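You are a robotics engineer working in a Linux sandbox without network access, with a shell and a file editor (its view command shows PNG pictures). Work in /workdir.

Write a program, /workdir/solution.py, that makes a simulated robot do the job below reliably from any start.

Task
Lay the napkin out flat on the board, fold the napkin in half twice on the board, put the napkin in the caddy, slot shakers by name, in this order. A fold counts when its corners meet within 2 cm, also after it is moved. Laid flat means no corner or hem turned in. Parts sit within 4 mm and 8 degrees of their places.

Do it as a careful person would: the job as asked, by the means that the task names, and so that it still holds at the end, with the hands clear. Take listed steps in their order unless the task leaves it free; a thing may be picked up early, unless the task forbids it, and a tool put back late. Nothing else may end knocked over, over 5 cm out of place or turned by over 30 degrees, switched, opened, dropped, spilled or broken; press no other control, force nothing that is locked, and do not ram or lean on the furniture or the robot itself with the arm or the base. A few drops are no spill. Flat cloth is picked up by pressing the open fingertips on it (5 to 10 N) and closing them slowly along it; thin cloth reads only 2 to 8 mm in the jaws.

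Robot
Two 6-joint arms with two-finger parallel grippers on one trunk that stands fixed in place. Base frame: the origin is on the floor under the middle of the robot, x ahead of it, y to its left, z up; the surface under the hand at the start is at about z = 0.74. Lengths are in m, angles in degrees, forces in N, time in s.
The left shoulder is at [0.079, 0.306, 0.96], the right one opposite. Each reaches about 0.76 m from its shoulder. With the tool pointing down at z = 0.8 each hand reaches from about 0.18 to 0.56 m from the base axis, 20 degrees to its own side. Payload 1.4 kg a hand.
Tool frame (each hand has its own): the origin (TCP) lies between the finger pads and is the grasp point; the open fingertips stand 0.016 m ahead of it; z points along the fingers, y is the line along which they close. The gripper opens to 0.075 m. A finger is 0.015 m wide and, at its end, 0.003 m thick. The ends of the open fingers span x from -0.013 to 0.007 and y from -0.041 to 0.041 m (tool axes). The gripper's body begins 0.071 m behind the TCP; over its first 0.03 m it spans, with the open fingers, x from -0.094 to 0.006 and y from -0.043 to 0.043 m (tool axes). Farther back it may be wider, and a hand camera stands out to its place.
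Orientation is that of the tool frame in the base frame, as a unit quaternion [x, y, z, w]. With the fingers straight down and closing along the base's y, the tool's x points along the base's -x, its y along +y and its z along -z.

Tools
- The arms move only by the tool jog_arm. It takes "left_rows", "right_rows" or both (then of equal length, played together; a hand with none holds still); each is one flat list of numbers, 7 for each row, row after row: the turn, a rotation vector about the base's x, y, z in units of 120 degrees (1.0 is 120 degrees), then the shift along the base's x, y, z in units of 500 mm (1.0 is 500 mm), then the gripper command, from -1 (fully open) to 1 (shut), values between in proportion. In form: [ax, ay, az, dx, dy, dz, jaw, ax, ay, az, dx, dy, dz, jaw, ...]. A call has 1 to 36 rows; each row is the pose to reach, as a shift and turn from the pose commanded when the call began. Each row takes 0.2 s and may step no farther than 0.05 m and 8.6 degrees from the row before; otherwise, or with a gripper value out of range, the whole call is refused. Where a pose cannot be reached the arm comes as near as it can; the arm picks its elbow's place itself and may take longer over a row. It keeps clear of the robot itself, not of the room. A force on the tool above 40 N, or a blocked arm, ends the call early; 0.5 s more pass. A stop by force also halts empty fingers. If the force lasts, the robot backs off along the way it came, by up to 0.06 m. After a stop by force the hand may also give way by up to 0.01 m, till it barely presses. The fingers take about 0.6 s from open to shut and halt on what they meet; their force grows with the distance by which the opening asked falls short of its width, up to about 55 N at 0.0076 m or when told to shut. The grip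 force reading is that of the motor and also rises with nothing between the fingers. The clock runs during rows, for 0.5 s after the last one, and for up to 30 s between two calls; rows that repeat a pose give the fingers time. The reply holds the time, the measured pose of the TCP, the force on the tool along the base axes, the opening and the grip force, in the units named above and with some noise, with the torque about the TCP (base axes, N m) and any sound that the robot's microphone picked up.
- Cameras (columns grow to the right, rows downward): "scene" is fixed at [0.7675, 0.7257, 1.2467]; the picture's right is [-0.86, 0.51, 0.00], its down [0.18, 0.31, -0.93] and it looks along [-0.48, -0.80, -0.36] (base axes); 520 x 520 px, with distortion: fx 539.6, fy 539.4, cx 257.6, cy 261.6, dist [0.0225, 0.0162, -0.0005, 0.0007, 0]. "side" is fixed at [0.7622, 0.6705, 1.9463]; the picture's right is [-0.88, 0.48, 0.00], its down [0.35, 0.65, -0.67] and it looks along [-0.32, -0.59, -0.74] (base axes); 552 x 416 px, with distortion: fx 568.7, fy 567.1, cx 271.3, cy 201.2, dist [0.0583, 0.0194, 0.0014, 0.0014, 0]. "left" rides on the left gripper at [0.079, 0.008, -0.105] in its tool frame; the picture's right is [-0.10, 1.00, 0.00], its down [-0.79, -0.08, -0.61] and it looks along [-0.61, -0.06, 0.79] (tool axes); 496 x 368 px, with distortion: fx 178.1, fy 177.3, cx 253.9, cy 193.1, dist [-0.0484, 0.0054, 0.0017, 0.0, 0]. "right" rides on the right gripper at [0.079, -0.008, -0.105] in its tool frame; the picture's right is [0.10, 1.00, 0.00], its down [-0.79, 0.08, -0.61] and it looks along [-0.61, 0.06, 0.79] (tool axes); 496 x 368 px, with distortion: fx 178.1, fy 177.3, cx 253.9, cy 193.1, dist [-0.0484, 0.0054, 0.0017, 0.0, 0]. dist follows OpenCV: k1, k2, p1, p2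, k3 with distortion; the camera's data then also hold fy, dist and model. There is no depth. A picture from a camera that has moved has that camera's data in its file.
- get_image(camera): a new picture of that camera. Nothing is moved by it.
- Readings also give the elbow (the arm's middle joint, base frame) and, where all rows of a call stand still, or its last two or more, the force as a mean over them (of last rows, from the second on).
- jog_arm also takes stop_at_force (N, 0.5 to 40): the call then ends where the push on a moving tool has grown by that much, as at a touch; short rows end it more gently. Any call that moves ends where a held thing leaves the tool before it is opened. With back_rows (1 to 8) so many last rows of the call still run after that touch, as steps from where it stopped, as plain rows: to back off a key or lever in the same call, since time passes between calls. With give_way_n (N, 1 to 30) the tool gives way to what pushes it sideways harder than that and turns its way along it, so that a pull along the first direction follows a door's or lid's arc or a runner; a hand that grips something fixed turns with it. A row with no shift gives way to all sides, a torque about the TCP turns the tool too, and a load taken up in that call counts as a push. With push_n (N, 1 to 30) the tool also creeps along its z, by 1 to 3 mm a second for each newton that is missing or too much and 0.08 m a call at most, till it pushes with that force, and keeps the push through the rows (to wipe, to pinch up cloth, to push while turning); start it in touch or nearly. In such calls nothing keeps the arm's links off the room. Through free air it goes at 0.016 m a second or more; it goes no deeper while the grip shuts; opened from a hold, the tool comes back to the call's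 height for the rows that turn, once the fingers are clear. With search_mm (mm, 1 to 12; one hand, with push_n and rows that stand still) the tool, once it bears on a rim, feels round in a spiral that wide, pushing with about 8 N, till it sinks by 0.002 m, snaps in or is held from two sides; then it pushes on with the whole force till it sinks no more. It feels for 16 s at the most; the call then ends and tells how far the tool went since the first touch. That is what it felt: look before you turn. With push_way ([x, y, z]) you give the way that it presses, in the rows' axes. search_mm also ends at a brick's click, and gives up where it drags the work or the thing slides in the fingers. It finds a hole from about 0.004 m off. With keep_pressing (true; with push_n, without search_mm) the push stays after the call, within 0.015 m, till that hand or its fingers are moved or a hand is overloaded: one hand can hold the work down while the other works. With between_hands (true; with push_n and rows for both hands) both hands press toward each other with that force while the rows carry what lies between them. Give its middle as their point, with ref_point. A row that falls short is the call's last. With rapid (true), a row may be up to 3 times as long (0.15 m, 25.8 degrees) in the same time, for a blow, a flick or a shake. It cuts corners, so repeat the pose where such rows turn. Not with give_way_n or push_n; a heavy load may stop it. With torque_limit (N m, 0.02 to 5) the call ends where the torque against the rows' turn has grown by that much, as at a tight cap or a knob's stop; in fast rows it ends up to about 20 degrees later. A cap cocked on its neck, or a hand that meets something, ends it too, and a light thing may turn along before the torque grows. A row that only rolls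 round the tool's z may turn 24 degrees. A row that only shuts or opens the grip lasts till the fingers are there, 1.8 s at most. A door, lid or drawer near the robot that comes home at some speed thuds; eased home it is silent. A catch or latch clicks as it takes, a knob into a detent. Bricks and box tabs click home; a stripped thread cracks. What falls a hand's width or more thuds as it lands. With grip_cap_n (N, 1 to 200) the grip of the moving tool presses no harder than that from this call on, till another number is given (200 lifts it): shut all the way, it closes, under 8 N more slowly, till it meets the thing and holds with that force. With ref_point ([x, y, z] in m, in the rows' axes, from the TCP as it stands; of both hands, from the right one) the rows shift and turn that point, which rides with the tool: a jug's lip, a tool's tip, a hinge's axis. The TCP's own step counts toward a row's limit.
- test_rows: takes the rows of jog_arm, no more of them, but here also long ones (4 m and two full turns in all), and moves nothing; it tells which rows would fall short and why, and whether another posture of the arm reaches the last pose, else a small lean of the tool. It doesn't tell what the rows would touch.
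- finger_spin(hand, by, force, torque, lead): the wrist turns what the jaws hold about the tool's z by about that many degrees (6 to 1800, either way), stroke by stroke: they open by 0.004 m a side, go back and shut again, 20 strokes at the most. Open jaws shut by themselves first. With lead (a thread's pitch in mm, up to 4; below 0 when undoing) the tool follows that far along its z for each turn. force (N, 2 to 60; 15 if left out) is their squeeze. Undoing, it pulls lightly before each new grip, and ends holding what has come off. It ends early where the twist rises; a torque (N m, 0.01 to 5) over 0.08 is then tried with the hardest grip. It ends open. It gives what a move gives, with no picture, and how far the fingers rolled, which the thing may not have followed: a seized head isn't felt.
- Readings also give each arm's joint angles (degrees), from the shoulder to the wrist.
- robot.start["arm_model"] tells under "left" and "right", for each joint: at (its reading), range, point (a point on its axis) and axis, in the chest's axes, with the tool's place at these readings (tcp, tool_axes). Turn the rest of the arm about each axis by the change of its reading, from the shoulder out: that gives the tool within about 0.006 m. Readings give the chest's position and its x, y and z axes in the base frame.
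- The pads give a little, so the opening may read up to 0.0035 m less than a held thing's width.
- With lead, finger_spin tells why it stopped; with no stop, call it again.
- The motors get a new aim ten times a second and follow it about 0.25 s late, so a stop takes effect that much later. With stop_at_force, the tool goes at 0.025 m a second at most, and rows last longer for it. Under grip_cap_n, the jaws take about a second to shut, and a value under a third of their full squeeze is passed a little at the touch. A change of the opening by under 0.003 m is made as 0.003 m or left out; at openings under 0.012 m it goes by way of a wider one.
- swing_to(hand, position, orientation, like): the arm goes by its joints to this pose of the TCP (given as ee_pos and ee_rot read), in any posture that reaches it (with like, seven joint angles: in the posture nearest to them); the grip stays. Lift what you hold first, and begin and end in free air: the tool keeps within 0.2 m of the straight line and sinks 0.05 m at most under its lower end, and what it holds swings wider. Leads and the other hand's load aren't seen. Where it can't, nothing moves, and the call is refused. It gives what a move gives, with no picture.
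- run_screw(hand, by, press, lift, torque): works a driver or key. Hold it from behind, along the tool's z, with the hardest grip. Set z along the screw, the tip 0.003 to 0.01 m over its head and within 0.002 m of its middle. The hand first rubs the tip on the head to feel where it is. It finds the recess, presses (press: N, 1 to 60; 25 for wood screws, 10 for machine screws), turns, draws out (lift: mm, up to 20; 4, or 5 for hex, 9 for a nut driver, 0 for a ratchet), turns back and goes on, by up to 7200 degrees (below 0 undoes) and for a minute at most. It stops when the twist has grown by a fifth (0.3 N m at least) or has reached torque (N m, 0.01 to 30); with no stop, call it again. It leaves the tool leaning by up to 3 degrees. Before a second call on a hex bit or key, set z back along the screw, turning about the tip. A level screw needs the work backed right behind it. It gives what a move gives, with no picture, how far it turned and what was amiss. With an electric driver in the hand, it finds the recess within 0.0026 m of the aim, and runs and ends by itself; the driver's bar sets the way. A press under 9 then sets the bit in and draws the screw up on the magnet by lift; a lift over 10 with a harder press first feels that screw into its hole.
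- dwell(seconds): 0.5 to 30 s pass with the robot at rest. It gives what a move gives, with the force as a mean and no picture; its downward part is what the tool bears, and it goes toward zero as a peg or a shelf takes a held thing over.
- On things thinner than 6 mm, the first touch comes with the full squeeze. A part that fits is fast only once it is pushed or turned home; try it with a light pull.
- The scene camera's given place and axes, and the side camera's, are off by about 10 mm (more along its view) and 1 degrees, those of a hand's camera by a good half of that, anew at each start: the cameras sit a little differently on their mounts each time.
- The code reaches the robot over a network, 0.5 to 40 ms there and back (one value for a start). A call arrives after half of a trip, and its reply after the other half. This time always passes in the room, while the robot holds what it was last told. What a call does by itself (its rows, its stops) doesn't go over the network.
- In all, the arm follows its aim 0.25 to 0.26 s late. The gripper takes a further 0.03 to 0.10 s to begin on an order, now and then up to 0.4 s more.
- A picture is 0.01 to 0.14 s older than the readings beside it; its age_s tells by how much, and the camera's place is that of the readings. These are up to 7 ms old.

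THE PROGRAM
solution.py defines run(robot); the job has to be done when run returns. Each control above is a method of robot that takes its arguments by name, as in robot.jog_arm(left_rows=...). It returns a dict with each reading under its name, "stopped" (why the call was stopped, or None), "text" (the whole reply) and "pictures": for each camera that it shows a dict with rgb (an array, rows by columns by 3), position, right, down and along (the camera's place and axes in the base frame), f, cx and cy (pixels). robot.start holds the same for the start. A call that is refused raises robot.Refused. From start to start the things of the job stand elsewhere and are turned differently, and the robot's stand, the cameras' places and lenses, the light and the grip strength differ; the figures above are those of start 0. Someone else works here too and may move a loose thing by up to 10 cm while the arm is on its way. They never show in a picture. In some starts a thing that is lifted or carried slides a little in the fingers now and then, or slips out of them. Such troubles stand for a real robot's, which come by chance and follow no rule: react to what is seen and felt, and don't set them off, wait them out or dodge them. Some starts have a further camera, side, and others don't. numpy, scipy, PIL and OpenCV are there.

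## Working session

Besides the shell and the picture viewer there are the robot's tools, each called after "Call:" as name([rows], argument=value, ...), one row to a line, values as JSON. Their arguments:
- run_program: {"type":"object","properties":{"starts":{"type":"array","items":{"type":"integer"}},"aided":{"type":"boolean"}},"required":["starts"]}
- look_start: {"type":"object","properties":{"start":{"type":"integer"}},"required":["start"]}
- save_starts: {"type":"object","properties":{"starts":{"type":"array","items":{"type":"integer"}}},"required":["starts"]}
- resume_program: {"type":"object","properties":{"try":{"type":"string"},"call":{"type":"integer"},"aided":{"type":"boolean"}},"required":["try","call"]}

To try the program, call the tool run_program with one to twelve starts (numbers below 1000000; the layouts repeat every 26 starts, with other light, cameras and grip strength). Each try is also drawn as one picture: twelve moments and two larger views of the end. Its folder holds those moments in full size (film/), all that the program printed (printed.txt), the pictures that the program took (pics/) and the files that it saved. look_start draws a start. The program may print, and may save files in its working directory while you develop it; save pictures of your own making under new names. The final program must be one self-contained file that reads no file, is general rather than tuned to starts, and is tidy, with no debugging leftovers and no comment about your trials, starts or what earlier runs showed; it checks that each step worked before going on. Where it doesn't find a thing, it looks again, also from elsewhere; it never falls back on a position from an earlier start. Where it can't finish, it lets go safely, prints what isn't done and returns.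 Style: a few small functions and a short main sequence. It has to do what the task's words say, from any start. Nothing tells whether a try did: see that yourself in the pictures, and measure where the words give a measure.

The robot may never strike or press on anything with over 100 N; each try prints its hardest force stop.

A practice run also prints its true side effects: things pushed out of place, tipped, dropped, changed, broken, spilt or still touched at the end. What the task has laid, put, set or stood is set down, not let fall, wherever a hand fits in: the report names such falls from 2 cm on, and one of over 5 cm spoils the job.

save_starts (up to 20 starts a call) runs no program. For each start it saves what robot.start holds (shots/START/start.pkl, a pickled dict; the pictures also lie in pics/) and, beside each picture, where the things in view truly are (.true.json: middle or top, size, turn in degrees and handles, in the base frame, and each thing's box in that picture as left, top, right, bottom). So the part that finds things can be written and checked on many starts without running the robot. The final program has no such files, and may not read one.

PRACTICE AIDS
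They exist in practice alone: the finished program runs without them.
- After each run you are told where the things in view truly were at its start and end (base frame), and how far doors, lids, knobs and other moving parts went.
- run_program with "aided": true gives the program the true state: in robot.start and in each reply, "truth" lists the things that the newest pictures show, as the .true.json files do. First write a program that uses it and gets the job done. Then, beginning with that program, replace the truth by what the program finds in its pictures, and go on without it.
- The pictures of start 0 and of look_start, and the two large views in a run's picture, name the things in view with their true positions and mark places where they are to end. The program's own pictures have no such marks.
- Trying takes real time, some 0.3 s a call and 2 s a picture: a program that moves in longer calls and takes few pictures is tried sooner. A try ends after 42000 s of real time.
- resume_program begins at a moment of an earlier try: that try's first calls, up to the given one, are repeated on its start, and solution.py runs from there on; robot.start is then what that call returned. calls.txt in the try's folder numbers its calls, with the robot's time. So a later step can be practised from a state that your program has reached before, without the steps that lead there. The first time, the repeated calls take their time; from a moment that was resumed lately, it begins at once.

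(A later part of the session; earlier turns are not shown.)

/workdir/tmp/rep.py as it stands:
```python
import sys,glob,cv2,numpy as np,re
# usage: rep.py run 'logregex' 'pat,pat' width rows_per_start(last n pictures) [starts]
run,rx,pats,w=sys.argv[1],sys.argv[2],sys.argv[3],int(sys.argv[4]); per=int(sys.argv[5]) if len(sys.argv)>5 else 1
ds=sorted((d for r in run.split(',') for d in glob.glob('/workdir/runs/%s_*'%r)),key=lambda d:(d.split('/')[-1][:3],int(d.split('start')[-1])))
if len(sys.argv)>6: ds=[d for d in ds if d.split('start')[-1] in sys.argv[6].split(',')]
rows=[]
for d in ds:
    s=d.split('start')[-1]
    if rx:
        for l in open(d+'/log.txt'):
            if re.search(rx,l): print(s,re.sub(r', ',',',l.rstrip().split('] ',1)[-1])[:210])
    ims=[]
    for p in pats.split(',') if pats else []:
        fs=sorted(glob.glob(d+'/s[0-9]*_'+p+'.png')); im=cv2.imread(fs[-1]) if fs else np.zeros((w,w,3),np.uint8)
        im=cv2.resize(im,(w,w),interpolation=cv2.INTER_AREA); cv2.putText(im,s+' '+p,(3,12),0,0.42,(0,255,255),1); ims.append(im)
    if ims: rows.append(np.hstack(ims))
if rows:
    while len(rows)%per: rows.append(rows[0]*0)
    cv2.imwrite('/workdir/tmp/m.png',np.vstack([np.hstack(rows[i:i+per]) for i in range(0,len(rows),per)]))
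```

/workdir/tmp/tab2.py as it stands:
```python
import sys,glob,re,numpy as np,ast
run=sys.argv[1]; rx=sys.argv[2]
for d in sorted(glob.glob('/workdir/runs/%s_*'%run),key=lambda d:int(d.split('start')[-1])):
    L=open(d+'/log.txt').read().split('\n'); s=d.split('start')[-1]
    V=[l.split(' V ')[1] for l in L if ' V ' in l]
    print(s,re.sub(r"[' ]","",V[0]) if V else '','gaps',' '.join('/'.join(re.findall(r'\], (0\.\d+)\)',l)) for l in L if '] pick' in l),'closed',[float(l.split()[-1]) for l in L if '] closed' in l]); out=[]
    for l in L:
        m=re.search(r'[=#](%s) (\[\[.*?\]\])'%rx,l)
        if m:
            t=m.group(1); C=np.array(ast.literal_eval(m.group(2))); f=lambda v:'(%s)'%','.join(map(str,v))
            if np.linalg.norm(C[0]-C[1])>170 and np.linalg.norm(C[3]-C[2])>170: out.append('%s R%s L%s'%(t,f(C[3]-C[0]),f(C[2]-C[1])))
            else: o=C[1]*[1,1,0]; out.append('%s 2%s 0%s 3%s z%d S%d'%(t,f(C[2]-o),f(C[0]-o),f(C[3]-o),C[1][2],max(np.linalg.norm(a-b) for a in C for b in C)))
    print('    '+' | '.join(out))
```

Call:
run_program(starts=[2446,2472,2498,2524,2550,2576,2067,2093,2119,2040,2066,2092], aided=true)

```text
start 2446: the program ran to its end; ended at 321 s after 238 calls; force stops 0; side effects: none; picture: runs/108_start2446/film.png
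truly, at the start (base frame, m): napkin middle [0.481, 0.127, 0.775], its own corners [[0.637, 0.095, 0.763], [0.554, 0.27, 0.763], [0.365, 0.101, 0.765], [0.424, -0.023, 0.763]], 45% lying open; caddy top [0.453, -0.27, 0.746], turned -90.0 degrees; cheese shaker middle [0.625, 0.342, 0.788], turned 95.0 degrees; chili shaker middle [0.319, 0.401, 0.778], turned -155.0 degrees; basil shaker middle [0.598, 0.429, 0.788], turned 10.0 degrees; garlic shaker middle [0.419, 0.372, 0.788], turned -5.0 degrees; fennel shaker middle [0.486, 0.45, 0.788], turned 114.0 degrees; board middle [0.515, 0.082, 0.751], turned -90.0 degrees; shaker stand middle [0.518, 0.405, 0.753], turned -88.0 degrees; caddy middle [0.489, -0.27, 0.755], turned -90.0 degrees
truly, at the end (base frame, m): napkin middle [0.5, 0.007, 0.767], its own corners [[0.437, 0.088, 0.763], [0.429, 0.075, 0.763], [0.45, 0.089, 0.768], [0.432, 0.072, 0.766]], 26% lying open; board top [0.515, 0.082, 0.762], turned -90.0 degrees; caddy top [0.453, -0.27, 0.746], turned -90.0 degrees; cheese shaker middle [0.625, 0.342, 0.788], turned 95.0 degrees; chili shaker middle [0.319, 0.401, 0.778], turned -155.0 degrees; basil shaker middle [0.598, 0.429, 0.788], turned 10.0 degrees; garlic shaker middle [0.419, 0.372, 0.788], turned -5.0 degrees; fennel shaker middle [0.486, 0.45, 0.788], turned 114.0 degrees; board middle [0.515, 0.082, 0.751], turned -90.0 degrees; shaker stand middle [0.518, 0.405, 0.753], turned -88.0 degrees; caddy middle [0.489, -0.27, 0.755], turned -90.0 degrees

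start 2472: the program ran to its end; ended at 309 s after 233 calls; force stops 0; side effects: none; picture: runs/108_start2472/film.png
truly, at the start (base frame, m): napkin middle [0.481, 0.127, 0.775], its own corners [[0.637, 0.095, 0.763], [0.554, 0.27, 0.763], [0.365, 0.101, 0.765], [0.424, -0.023, 0.763]], 45% lying open; caddy top [0.453, -0.27, 0.746], turned -90.0 degrees; cheese shaker middle [0.625, 0.342, 0.788], turned 95.0 degrees; chili shaker middle [0.319, 0.401, 0.778], turned -155.0 degrees; basil shaker middle [0.598, 0.429, 0.788], turned 10.0 degrees; garlic shaker middle [0.419, 0.372, 0.788], turned -5.0 degrees; fennel shaker middle [0.486, 0.45, 0.788], turned 114.0 degrees; board middle [0.515, 0.082, 0.751], turned -90.0 degrees; caddy middle [0.489, -0.27, 0.755], turned -90.0 degrees; shaker stand middle [0.518, 0.405, 0.753], turned -88.0 degrees
truly, at the end (base frame, m): napkin middle [0.481, 0.036, 0.766], its own corners [[0.378, 0.089, 0.764], [0.397, 0.089, 0.763], [0.423, 0.108, 0.763], [0.386, 0.081, 0.778]], 27% lying open; board top [0.515, 0.082, 0.762], turned -90.0 degrees; caddy top [0.453, -0.27, 0.746], turned -90.0 degrees; cheese shaker middle [0.625, 0.342, 0.788], turned 95.0 degrees; chili shaker middle [0.319, 0.401, 0.778], turned -155.0 degrees; basil shaker middle [0.598, 0.429, 0.788], turned 10.0 degrees; garlic shaker middle [0.419, 0.372, 0.788], turned -5.0 degrees; fennel shaker middle [0.486, 0.45, 0.788], turned 114.0 degrees; board middle [0.515, 0.082, 0.751], turned -90.0 degrees; shaker stand middle [0.518, 0.405, 0.753], turned -88.0 degrees; caddy middle [0.489, -0.27, 0.755], turned -90.0 degrees

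start 2498: the program ran to its end; ended at 297 s after 219 calls; force stops 0; side effects: none; picture: runs/108_start2498/film.png
truly, at the start (base frame, m): napkin middle [0.481, 0.127, 0.775], its own corners [[0.637, 0.095, 0.763], [0.554, 0.27, 0.763], [0.365, 0.101, 0.765], [0.424, -0.023, 0.763]], 45% lying open; board top [0.515, 0.082, 0.762], turned -90.0 degrees; caddy top [0.453, -0.27, 0.746], turned -90.0 degrees; cheese shaker middle [0.625, 0.342, 0.788], turned 95.0 degrees; chili shaker middle [0.319, 0.401, 0.778], turned -155.0 degrees; basil shaker middle [0.598, 0.429, 0.788], turned 10.0 degrees; garlic shaker middle [0.419, 0.372, 0.788], turned -5.0 degrees; fennel shaker middle [0.486, 0.45, 0.788], turned 114.0 degrees; board middle [0.515, 0.082, 0.751], turned -90.0 degrees; caddy middle [0.489, -0.27, 0.755], turned -90.0 degrees; shaker stand middle [0.518, 0.405, 0.753], turned -88.0 degrees
truly, at the end (base frame, m): napkin middle [0.496, 0.06, 0.767], its own corners [[0.441, 0.146, 0.766], [0.426, 0.136, 0.764], [0.443, 0.142, 0.763], [0.423, 0.129, 0.763]], 26% lying open; board top [0.515, 0.082, 0.762], turned -90.0 degrees; caddy top [0.453, -0.27, 0.746], turned -90.0 degrees; cheese shaker middle [0.625, 0.342, 0.788], turned 95.0 degrees; chili shaker middle [0.319, 0.401, 0.778], turned -155.0 degrees; basil shaker middle [0.598, 0.429, 0.788], turned 10.0 degrees; garlic shaker middle [0.419, 0.372, 0.788], turned -5.0 degrees; fennel shaker middle [0.486, 0.45, 0.788], turned 114.0 degrees; board middle [0.515, 0.082, 0.751], turned -90.0 degrees; shaker stand middle [0.518, 0.405, 0.753], turned -88.0 degrees; caddy middle [0.489, -0.27, 0.755], turned -90.0 degrees

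start 2524: the program ran to its end; ended at 298 s after 222 calls; force stops 0; side effects: none; picture: runs/108_start2524/film.png
truly, at the start (base frame, m): napkin middle [0.481, 0.127, 0.775], its own corners [[0.637, 0.094, 0.763], [0.554, 0.27, 0.763], [0.365, 0.101, 0.765], [0.424, -0.023, 0.763]], 45% lying open; board top [0.515, 0.082, 0.762], turned -90.0 degrees; caddy top [0.453, -0.27, 0.746], turned -90.0 degrees; cheese shaker middle [0.625, 0.341, 0.788], turned 95.0 degrees; chili shaker middle [0.319, 0.401, 0.778], turned -155.0 degrees; basil shaker middle [0.598, 0.429, 0.788], turned 10.0 degrees; garlic shaker middle [0.419, 0.372, 0.788], turned -5.0 degrees; fennel shaker middle [0.486, 0.45, 0.788], turned 114.0 degrees; board middle [0.515, 0.082, 0.751], turned -90.0 degrees; caddy middle [0.489, -0.27, 0.755], turned -90.0 degrees; shaker stand middle [0.518, 0.405, 0.753], turned -88.0 degrees
truly, at the end (base frame, m): napkin middle [0.514, 0.075, 0.767], its own corners [[0.466, 0.164, 0.764], [0.451, 0.154, 0.763], [0.463, 0.17, 0.763], [0.443, 0.151, 0.766]], 26% lying open; board top [0.515, 0.082, 0.762], turned -90.0 degrees; caddy top [0.453, -0.27, 0.746], turned -90.0 degrees; cheese shaker middle [0.625, 0.341, 0.788], turned 95.0 degrees; chili shaker middle [0.319, 0.401, 0.778], turned -155.0 degrees; basil shaker middle [0.598, 0.429, 0.788], turned 10.0 degrees; garlic shaker middle [0.419, 0.372, 0.788], turned -5.0 degrees; fennel shaker middle [0.486, 0.45, 0.788], turned 114.0 degrees; board middle [0.515, 0.082, 0.751], turned -90.0 degrees; shaker stand middle [0.518, 0.405, 0.753], turned -88.0 degrees; caddy middle [0.489, -0.27, 0.755], turned -90.0 degrees

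start 2550: the program ran to its end; ended at 214 s after 155 calls; force stops 0; side effects: none; picture: runs/108_start2550/film.png
truly, at the start (base frame, m): napkin middle [0.481, 0.127, 0.775], its own corners [[0.637, 0.095, 0.763], [0.554, 0.27, 0.763], [0.365, 0.101, 0.765], [0.424, -0.023, 0.763]], 45% lying open; board top [0.515, 0.082, 0.762], turned -90.0 degrees; caddy top [0.453, -0.27, 0.746], turned -90.0 degrees; cheese shaker middle [0.625, 0.342, 0.788], turned 95.0 degrees; chili shaker middle [0.319, 0.401, 0.778], turned -155.0 degrees; basil shaker middle [0.598, 0.429, 0.788], turned 10.0 degrees; garlic shaker middle [0.419, 0.372, 0.788], turned -5.0 degrees; fennel shaker middle [0.486, 0.45, 0.788], turned 114.0 degrees; board middle [0.515, 0.082, 0.751], turned -90.0 degrees; shaker stand middle [0.518, 0.405, 0.753], turned -88.0 degrees; caddy middle [0.489, -0.27, 0.755], turned -90.0 degrees
truly, at the end (base frame, m): napkin middle [0.463, 0.035, 0.768], its own corners [[0.413, -0.073, 0.768], [0.374, 0.148, 0.763], [0.36, 0.125, 0.763], [0.42, -0.067, 0.779]], 35% lying open; board top [0.515, 0.082, 0.762], turned -90.0 degrees; caddy top [0.453, -0.27, 0.746], turned -90.0 degrees; cheese shaker middle [0.625, 0.342, 0.788], turned 95.0 degrees; chili shaker middle [0.319, 0.401, 0.778], turned -155.0 degrees; basil shaker middle [0.598, 0.429, 0.788], turned 10.0 degrees; garlic shaker middle [0.419, 0.372, 0.788], turned -5.0 degrees; fennel shaker middle [0.486, 0.45, 0.788], turned 114.0 degrees; board middle [0.515, 0.082, 0.751], turned -90.0 degrees; shaker stand middle [0.518, 0.405, 0.753], turned -88.0 degrees; caddy middle [0.489, -0.27, 0.755], turned -90.0 degrees

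start 2576: the program ran to its end; ended at 216 s after 146 calls; force stops 0; side effects: napkin is still touched; picture: runs/108_start2576/film.png
truly, at the start (base frame, m): napkin middle [0.481, 0.127, 0.775], its own corners [[0.637, 0.094, 0.763], [0.554, 0.27, 0.763], [0.365, 0.101, 0.765], [0.424, -0.023, 0.763]], 45% lying open; board top [0.515, 0.082, 0.762], turned -90.0 degrees; caddy top [0.453, -0.27, 0.746], turned -90.0 degrees; cheese shaker middle [0.625, 0.341, 0.788], turned 95.0 degrees; chili shaker middle [0.319, 0.401, 0.778], turned -155.0 degrees; basil shaker middle [0.598, 0.429, 0.788], turned 10.0 degrees; garlic shaker middle [0.419, 0.372, 0.788], turned -5.0 degrees; fennel shaker middle [0.486, 0.45, 0.788], turned 114.0 degrees; board middle [0.515, 0.082, 0.751], turned -90.0 degrees; caddy middle [0.489, -0.27, 0.755], turned -90.0 degrees; shaker stand middle [0.518, 0.405, 0.753], turned -88.0 degrees
truly, at the end (base frame, m): napkin middle [0.442, 0.081, 0.769], its own corners [[0.418, -0.063, 0.764], [0.386, 0.223, 0.763], [0.366, 0.215, 0.776], [0.421, -0.057, 0.769]], 39% lying open; board top [0.515, 0.082, 0.762], turned -90.0 degrees; caddy top [0.453, -0.27, 0.746], turned -90.0 degrees; cheese shaker middle [0.625, 0.341, 0.788], turned 95.0 degrees; chili shaker middle [0.319, 0.401, 0.778], turned -155.0 degrees; basil shaker middle [0.598, 0.429, 0.788], turned 10.0 degrees; garlic shaker middle [0.419, 0.372, 0.788], turned -5.0 degrees; fennel shaker middle [0.486, 0.45, 0.788], turned 114.0 degrees; board middle [0.515, 0.082, 0.751], turned -90.0 degrees; caddy middle [0.489, -0.27, 0.755], turned -90.0 degrees

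start 2067: the program ran to its end; ended at 370 s after 276 calls; force stops 0; side effects: none; picture: runs/108_start2067/film.png
truly, at the start (base frame, m): napkin middle [0.485, -0.249, 0.775], its own corners [[0.631, -0.287, 0.775], [0.559, -0.107, 0.763], [0.364, -0.266, 0.763], [0.414, -0.396, 0.763]], 45% lying open; board top [0.44, -0.26, 0.762], turned -90.0 degrees; caddy top [0.403, -0.62, 0.746], turned -90.0 degrees; cheese shaker middle [0.613, 0.032, 0.778], turned -3.0 degrees; chili shaker middle [0.294, 0.038, 0.788], turned -175.0 degrees; basil shaker middle [0.501, 0.108, 0.788], turned -110.0 degrees; garlic shaker middle [0.396, 0.016, 0.788], turned -109.0 degrees; fennel shaker middle [0.419, 0.124, 0.788], turned -2.0 degrees; board middle [0.44, -0.26, 0.751], turned -90.0 degrees; shaker stand middle [0.421, 0.095, 0.753], turned -81.0 degrees
truly, at the end (base frame, m): napkin middle [0.436, -0.213, 0.775], its own corners [[0.359, -0.162, 0.763], [0.362, -0.205, 0.777], [0.341, -0.199, 0.767], [0.376, -0.234, 0.763]], 18% lying open; board top [0.44, -0.26, 0.762], turned -90.0 degrees; caddy top [0.403, -0.62, 0.746], turned -90.0 degrees; cheese shaker middle [0.613, 0.032, 0.778], turned -3.0 degrees; chili shaker middle [0.294, 0.038, 0.788], turned -175.0 degrees; basil shaker middle [0.501, 0.108, 0.788], turned -110.0 degrees; garlic shaker middle [0.396, 0.016, 0.788], turned -109.0 degrees; fennel shaker middle [0.419, 0.124, 0.788], turned -2.0 degrees; board middle [0.44, -0.26, 0.751], turned -90.0 degrees; caddy middle [0.439, -0.62, 0.755], turned -90.0 degrees; shaker stand middle [0.421, 0.095, 0.753], turned -81.0 degrees

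start 2093: the program ran to its end; ended at 192 s after 150 calls; force stops 0; side effects: none; picture: runs/108_start2093/film.png
truly, at the start (base frame, m): napkin middle [0.485, -0.249, 0.775], its own corners [[0.631, -0.287, 0.775], [0.559, -0.107, 0.763], [0.364, -0.266, 0.763], [0.414, -0.396, 0.763]], 45% lying open; board top [0.44, -0.26, 0.762], turned -90.0 degrees; caddy top [0.403, -0.62, 0.746], turned -90.0 degrees; cheese shaker middle [0.613, 0.032, 0.778], turned -3.0 degrees; chili shaker middle [0.294, 0.038, 0.788], turned -175.0 degrees; basil shaker middle [0.501, 0.108, 0.788], turned -110.0 degrees; garlic shaker middle [0.396, 0.016, 0.788], turned -109.0 degrees; fennel shaker middle [0.419, 0.124, 0.788], turned -2.0 degrees; board middle [0.44, -0.26, 0.751], turned -90.0 degrees; shaker stand middle [0.421, 0.095, 0.753], turned -81.0 degrees; caddy middle [0.439, -0.62, 0.755], turned -90.0 degrees
truly, at the end (base frame, m): napkin middle [0.419, -0.238, 0.763], its own corners [[0.589, -0.396, 0.764], [0.57, -0.075, 0.763], [0.254, -0.091, 0.763], [0.275, -0.404, 0.763]], 99% lying open; board top [0.44, -0.26, 0.762], turned -90.0 degrees; caddy top [0.403, -0.62, 0.746], turned -90.0 degrees; cheese shaker middle [0.613, 0.032, 0.778], turned -3.0 degrees; chili shaker middle [0.294, 0.038, 0.788], turned -175.0 degrees; basil shaker middle [0.501, 0.108, 0.788], turned -110.0 degrees; garlic shaker middle [0.396, 0.016, 0.788], turned -109.0 degrees; fennel shaker middle [0.419, 0.124, 0.788], turned -2.0 degrees; board middle [0.44, -0.26, 0.751], turned -90.0 degrees; shaker stand middle [0.421, 0.095, 0.753], turned -81.0 degrees

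start 2119: the program ran to its end; ended at 343 s after 262 calls; force stops 0; side effects: none; picture: runs/108_start2119/film.png
truly, at the start (base frame, m): napkin middle [0.485, -0.249, 0.775], its own corners [[0.631, -0.287, 0.775], [0.559, -0.107, 0.763], [0.364, -0.266, 0.763], [0.414, -0.395, 0.763]], 45% lying open; board top [0.44, -0.26, 0.762], turned -90.0 degrees; caddy top [0.403, -0.62, 0.746], turned -90.0 degrees; cheese shaker middle [0.613, 0.032, 0.778], turned -3.0 degrees; chili shaker middle [0.294, 0.038, 0.788], turned -175.0 degrees; basil shaker middle [0.501, 0.108, 0.788], turned -110.0 degrees; garlic shaker middle [0.396, 0.016, 0.788], turned -109.0 degrees; fennel shaker middle [0.419, 0.124, 0.788], turned -2.0 degrees; board middle [0.44, -0.26, 0.751], turned -90.0 degrees; shaker stand middle [0.421, 0.095, 0.753], turned -81.0 degrees
truly, at the end (base frame, m): napkin middle [0.468, -0.209, 0.778], its own corners [[0.398, -0.252, 0.763], [0.458, -0.269, 0.763], [0.414, -0.273, 0.763], [0.508, -0.28, 0.768]], 17% lying open; board top [0.44, -0.26, 0.762], turned -90.0 degrees; caddy top [0.403, -0.62, 0.746], turned -90.0 degrees; cheese shaker middle [0.613, 0.032, 0.778], turned -3.0 degrees; chili shaker middle [0.294, 0.038, 0.788], turned -175.0 degrees; basil shaker middle [0.501, 0.108, 0.788], turned -110.0 degrees; garlic shaker middle [0.395, 0.014, 0.788], turned -113.0 degrees; fennel shaker middle [0.418, 0.124, 0.788], turned -2.0 degrees; board middle [0.44, -0.26, 0.751], turned -90.0 degrees; caddy middle [0.439, -0.62, 0.755], turned -90.0 degrees; shaker stand middle [0.421, 0.095, 0.753], turned -81.0 degrees

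start 2040: the program ran to its end; ended at 368 s after 280 calls; force stops 0; side effects: none; picture: runs/108_start2040/film.png
truly, at the start (base frame, m): napkin middle [0.54, -0.223, 0.775], its own corners [[0.684, -0.269, 0.776], [0.621, -0.086, 0.763], [0.422, -0.236, 0.763], [0.463, -0.364, 0.763]], 44% lying open; board top [0.509, -0.205, 0.762], turned -90.0 degrees; caddy top [0.453, -0.57, 0.746], turned -90.0 degrees; cheese shaker middle [0.634, 0.085, 0.788], turned 60.0 degrees; chili shaker middle [0.331, 0.137, 0.778], turned -65.0 degrees; basil shaker middle [0.643, 0.159, 0.788], turned -4.0 degrees; garlic shaker middle [0.459, 0.07, 0.788], turned 27.0 degrees; fennel shaker middle [0.48, 0.173, 0.788], turned 136.0 degrees; board middle [0.509, -0.205, 0.751], turned -90.0 degrees; shaker stand middle [0.537, 0.142, 0.753], turned -86.0 degrees
truly, at the end (base frame, m): napkin middle [0.418, -0.155, 0.776], its own corners [[0.316, -0.143, 0.763], [0.321, -0.146, 0.765], [0.297, -0.167, 0.752], [0.398, -0.202, 0.764]], 20% lying open; board top [0.509, -0.205, 0.762], turned -90.0 degrees; caddy top [0.453, -0.57, 0.746], turned -90.0 degrees; cheese shaker middle [0.634, 0.085, 0.788], turned 60.0 degrees; chili shaker middle [0.331, 0.137, 0.778], turned -65.0 degrees; basil shaker middle [0.643, 0.159, 0.788], turned -4.0 degrees; garlic shaker middle [0.459, 0.07, 0.788], turned 27.0 degrees; fennel shaker middle [0.48, 0.173, 0.788], turned 136.0 degrees; board middle [0.509, -0.205, 0.751], turned -90.0 degrees; shaker stand middle [0.537, 0.142, 0.753], turned -86.0 degrees; caddy middle [0.489, -0.57, 0.755], turned -90.0 degrees

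start 2066: the program ran to its end; ended at 364 s after 283 calls; force stops 0; side effects: none; picture: runs/108_start2066/film.png
truly, at the start (base frame, m): napkin middle [0.54, -0.223, 0.775], its own corners [[0.684, -0.269, 0.776], [0.621, -0.086, 0.763], [0.422, -0.236, 0.763], [0.463, -0.364, 0.763]], 44% lying open; board top [0.509, -0.205, 0.762], turned -90.0 degrees; caddy top [0.453, -0.57, 0.746], turned -90.0 degrees; cheese shaker middle [0.634, 0.085, 0.788], turned 60.0 degrees; chili shaker middle [0.331, 0.137, 0.778], turned -65.0 degrees; basil shaker middle [0.643, 0.159, 0.788], turned -4.0 degrees; garlic shaker middle [0.459, 0.07, 0.788], turned 27.0 degrees; fennel shaker middle [0.48, 0.173, 0.788], turned 136.0 degrees; board middle [0.509, -0.205, 0.751], turned -90.0 degrees; caddy middle [0.489, -0.57, 0.755], turned -90.0 degrees; shaker stand middle [0.537, 0.142, 0.753], turned -86.0 degrees
truly, at the end (base frame, m): napkin middle [0.456, -0.175, 0.773], its own corners [[0.356, -0.166, 0.763], [0.384, -0.166, 0.776], [0.384, -0.192, 0.767], [0.391, -0.244, 0.77]], 21% lying open; board top [0.509, -0.205, 0.762], turned -90.0 degrees; caddy top [0.453, -0.57, 0.746], turned -90.0 degrees; cheese shaker middle [0.634, 0.085, 0.788], turned 60.0 degrees; chili shaker middle [0.331, 0.137, 0.778], turned -65.0 degrees; basil shaker middle [0.643, 0.159, 0.788], turned -4.0 degrees; garlic shaker middle [0.459, 0.07, 0.788], turned 27.0 degrees; fennel shaker middle [0.48, 0.173, 0.788], turned 136.0 degrees; board middle [0.509, -0.205, 0.751], turned -90.0 degrees; shaker stand middle [0.537, 0.142, 0.753], turned -86.0 degrees; caddy middle [0.489, -0.57, 0.755], turned -90.0 degrees

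start 2092: the program ran to its end; ended at 331 s after 255 calls; force stops 0; side effects: none; picture: runs/108_start2092/film.png
truly, at the start (base frame, m): napkin middle [0.54, -0.223, 0.775], its own corners [[0.684, -0.269, 0.776], [0.621, -0.086, 0.763], [0.422, -0.236, 0.763], [0.463, -0.364, 0.763]], 44% lying open; board top [0.509, -0.205, 0.762], turned -90.0 degrees; caddy top [0.453, -0.57, 0.746], turned -90.0 degrees; cheese shaker middle [0.634, 0.085, 0.788], turned 60.0 degrees; chili shaker middle [0.331, 0.137, 0.778], turned -65.0 degrees; basil shaker middle [0.643, 0.159, 0.788], turned -4.0 degrees; garlic shaker middle [0.459, 0.07, 0.788], turned 27.0 degrees; fennel shaker middle [0.48, 0.173, 0.788], turned 136.0 degrees; board middle [0.509, -0.205, 0.751], turned -90.0 degrees; shaker stand middle [0.537, 0.142, 0.753], turned -86.0 degrees; caddy middle [0.489, -0.57, 0.755], turned -90.0 degrees
truly, at the end (base frame, m): napkin middle [0.441, -0.167, 0.776], its own corners [[0.333, -0.159, 0.763], [0.363, -0.232, 0.768], [0.359, -0.24, 0.763], [0.443, -0.21, 0.763]], 20% lying open; board top [0.509, -0.205, 0.762], turned -90.0 degrees; caddy top [0.453, -0.57, 0.746], turned -90.0 degrees; cheese shaker middle [0.634, 0.085, 0.788], turned 60.0 degrees; chili shaker middle [0.331, 0.137, 0.778], turned -65.0 degrees; basil shaker middle [0.643, 0.159, 0.788], turned -4.0 degrees; garlic shaker middle [0.459, 0.07, 0.788], turned 27.0 degrees; fennel shaker middle [0.48, 0.173, 0.788], turned 136.0 degrees; board middle [0.509, -0.205, 0.751], turned -90.0 degrees; shaker stand middle [0.537, 0.142, 0.753], turned -86.0 degrees; caddy middle [0.489, -0.57, 0.755], turned -90.0 degrees
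```

```bash
cd /workdir; python3 tmp/tab2.py 108 'strip|again|square|g\w+|tidy' | sed 's/ closed \[\]//'; python3 tmp/rep.py 108 'STOPPED|Error|stop' 'strip,ptop2,plaid2,square,tidy0,tidy1' 200 1 2446,2472,2498,2524,2067,2119,2040 | cut -c1-130
```

```text
2040 [g] gaps 0.0016/0.0019 0.0019 0.0021
    strip R(-30,25,0) L(-5,15,0) | square 2(-11,-26,3) 0(-8,21,2) 3(73,-19,2) z17 S90 | gtap 2(-13,-20,3) 0(-2,12,2) 3(77,-48,1) z17 S99 | gtap 2(-14,-31,1) 0(-9,4,3) 3(58,-57,1) z4 S90 | gtap 2(-17,-30,1) 0(-9,4,3) 3(58,-69,1) z5 S99 | gpull 2(-24,-17,1) 0(-8,3,2) 3(69,-48,3) z5 S98 | tidy 2(-23,-17,1) 0(-8,3,2) 3(69,-48,3) z5 S97 | gtap 2(-23,-15,0) 0(-7,0,3) 3(68,-61,2) z5 S101 | gtap 2(-24,-13,1) 0(-6,3,1) 3(65,-59,2) z5 S100 | gtap 2(-25,-14,0) 0(-6,2,1) 3(65,-66,2) z5 S103 | gpull 2(-25,-20,-10) 0(-5,3,1) 3(76,-57,2) z3 S108 | tidy 2(-24,-20,-10) 0(-5,4,1) 3(76,-57,2) z3 S107
2066 [g,steps] gaps 0.0017/0.002 0.0022 0.0022
    strip R(6,2,1) L(-11,-18,0) | square 2(10,-24,3) 0(-29,-2,1) 3(23,-60,17) z14 S79 | gtap 2(10,-23,3) 0(-29,-1,1) 3(17,-53,14) z15 S70 | gtap 2(10,-25,5) 0(-27,-10,1) 3(31,-61,12) z14 S78 | gtap 2(4,-26,6) 0(-28,-6,1) 3(23,-45,4) z14 S64 | gpull 2(3,-26,5) 0(-28,-5,1) 3(18,-70,9) z14 S80 | tidy 2(3,-26,5) 0(-28,-5,1) 3(18,-71,9) z14 S80 | gtap 2(3,-25,5) 0(-28,-5,1) 3(13,-52,12) z14 S63 | gtap 2(3,-25,5) 0(-28,-4,1) 3(17,-53,15) z14 S67 | gtap 2(2,-26,5) 0(-28,-5,1) 3(14,-47,14) z14 S60 | gpull 2(-1,-26,5) 0(-28,0,1) 3(5,-78,8) z14 S84 | tidy 2(-1,-26,5) 0(-28,0,1) 3(5,-78,8) z14 S84
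2067 [g] gaps 0.0017/0.0021 0.0027 0.0 0.0025 0.0021
    strip R(4,2,1) L(-7,-10,0) | again R(1,5,1) L(-19,-2,4) | square 2(-15,-12,6) 0(-24,28,1) 3(26,-9,4) z21 S62 | gtap 2(-18,-7,7) 0(-17,30,1) 3(23,-16,3) z20 S60 | gtap 2(-17,-6,6) 0(-18,32,1) 3(30,-17,6) z20 S68 | gtap 2(-17,-4,6) 0(-14,33,1) 3(28,-20,1) z20 S67 | gpull 2(-18,-4,6) 0(-15,34,1) 3(27,-20,1) z20 S68 | tidy 2(-18,-4,6) 0(-15,34,1) 3(27,-20,1) z20 S68 | gtap 2(-18,-2,6) 0(-9,35,1) 3(20,-25,1) z20 S66 | gtap 2(-18,-1,6) 0(-8,35,1) 3(19,-21,3) z21 S62 | gtap 2(-18,-1,6) 0(-6,35,1) 3(18,-23,3) z20 S62 | gpull 2(-21,6,5) 0(-2,43,1) 3(14,-30,1) z15 S74 | tidy 2(-21,6,5) 0(-2,43,1) 3(14,-30,1) z15 S74
2092 [g] gaps 0.0017/0.0018 0.0022 0.0 0.0022 0.002
    strip R(0,16,0) L(0,1,0) | again R(-2,17,0) L(-7,5,5) | square 2(-5,-8,1) 0(-29,74,1) 3(80,21,1) z6 S121
2093 [g,steps] gaps 
    
2119 [g] gaps 0.0/0.0021 0.0018/0.0015 0.0024 0.0 0.0027 0.0018
    strip R(5,23,1) L(26,-1,1) | again R(4,25,2) L(15,-1,2) | square 2(-44,-2,1) 0(-60,20,1) 3(49,-13,6) z1 S113
2446 [g] gaps 0.0018/0.0018 0.0022 0.0018
    strip R(7,2,12) L(-6,-11,0) | square 2(24,15,9) 0(-1,1,12) 3(7,-16,31) z1 S41 | gtap 2(23,13,8) 0(0,5,8) 3(1,-13,29) z1 S40 | gtap 2(26,8,9) 0(0,6,9) 3(2,-13,30) z2 S38 | gtap 2(24,8,9) 0(0,6,13) 3(13,-11,38) z1 S40 | gpull 2(23,14,7) 0(7,10,1) 3(2,-8,5) z1 S30 | tidy 2(23,13,7) 0(7,10,1) 3(2,-8,4) z1 S29 | gtap 2(22,12,8) 0(8,10,2) 3(2,-7,5) z1 S27 | gtap 2(23,10,8) 0(7,11,3) 3(3,-5,5) z1 S26 | gtap 2(22,10,9) 0(10,12,4) 3(3,-5,8) z1 S25 | gpull 2(21,14,6) 0(8,13,1) 3(3,-2,5) z1 S25 | tidy 2(21,14,6) 0(8,13,1) 3(3,-3,4) z1 S25
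2472 [g] gaps 0.0017/0.0017 0.0024 0.0031
    strip R(11,-1,11) L(-14,-23,10) | square 2(27,25,1) 0(0,2,2) 3(-1,-12,14) z1 S48 | gtap 2(27,22,1) 0(-1,1,1) 3(-2,-12,15) z1 S46 | gtap 2(26,22,1) 0(-2,3,3) 3(-2,-10,18) z1 S45 | gtap 2(25,19,1) 0(-3,2,3) 3(-1,-10,18) z1 S42 | gpull 2(25,20,1) 0(-10,2,3) 3(-4,-8,20) z1 S44 | tidy 2(25,19,1) 0(-10,1,3) 3(-1,-8,20) z1 S42 | gtap 2(25,17,1) 0(-13,-1,1) 3(-4,-10,21) z1 S44 | gtap 2(25,19,1) 0(-11,1,1) 3(-2,-9,22) z1 S44 | gtap 2(27,18,1) 0(-13,0,1) 3(-1,-7,21) z1 S43 | gpull 2(26,19,1) 0(-19,0,1) 3(-14,-8,12) z1 S49 | tidy 2(26,19,1) 0(-19,0,2) 3(-11,-8,16) z1 S48
2498 [g] gaps 0.0019/0.0021 0.0034 0.0025
    strip R(-1,9,1) L(3,-2,5) | square 2(28,15,1) 0(6,2,3) 3(8,-11,11) z1 S34 | gnotch 2(10,-1,2) 0(7,6,13) 3(4,-10,19) z11 S20 | gpull 2(20,7,1) 0(13,7,4) 3(-3,-12,4) z1 S29 | tidy 2(20,7,1) 0(14,7,4) 3(-2,-12,3) z1 S29 | gtap 2(19,6,1) 0(16,7,4) 3(-1,-12,3) z1 S26 | gtap 2(17,5,1) 0(16,8,7) 3(1,-10,4) z2 S23 | gtap 2(17,6,1) 0(17,8,8) 3(3,-11,7) z4 S23 | gpull 2(17,6,1) 0(14,10,3) 3(-4,-7,1) z1 S24 | tidy 2(17,6,1) 0(15,10,4) 3(-3,-7,1) z2 S24
2524 [g,steps] gaps 0.0015/0.0021 0.003 0.0027
    strip R(9,-5,0) L(2,-6,8) | square 2(20,22,1) 0(15,8,1) 3(9,-5,6) z1 S29 | gtap 2(19,22,1) 0(13,8,1) 3(5,-4,10) z1 S30 | gtap 2(22,21,1) 0(15,12,1) 3(5,-9,13) z1 S36 | gtap 2(21,23,1) 0(16,13,1) 3(6,-9,16) z1 S38 | gpull 2(19,23,1) 0(18,15,2) 3(-2,-6,9) z1 S36 | tidy 2(19,23,1) 0(18,15,2) 3(-2,-6,9) z1 S36 | gnotch 2(10,15,1) 0(12,8,6) 3(-4,-5,12) z3 S26 | gpull 2(13,16,1) 0(16,10,2) 3(-7,-2,2) z1 S26 | tidy 2(13,16,1) 0(15,10,2) 3(-8,-3,4) z1 S28
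2550 [g,steps] gaps 0.0017/0.0017 0.0029 0.0017
    strip R(-11,11,1) L(12,-4,1) | square R(7,6,11) L(-14,-23,0)
2576 [g] gaps 0.0015/0.002 0.0073 0.0032
    strip R(-10,7,4) L(-13,-6,16) | again R(4,5,1) L(-19,-6,14)
2040 STOPPED stopped in row 1 (left hand): the arm was blocked (hand on the other arm); the commanded pose is now the measured one
```

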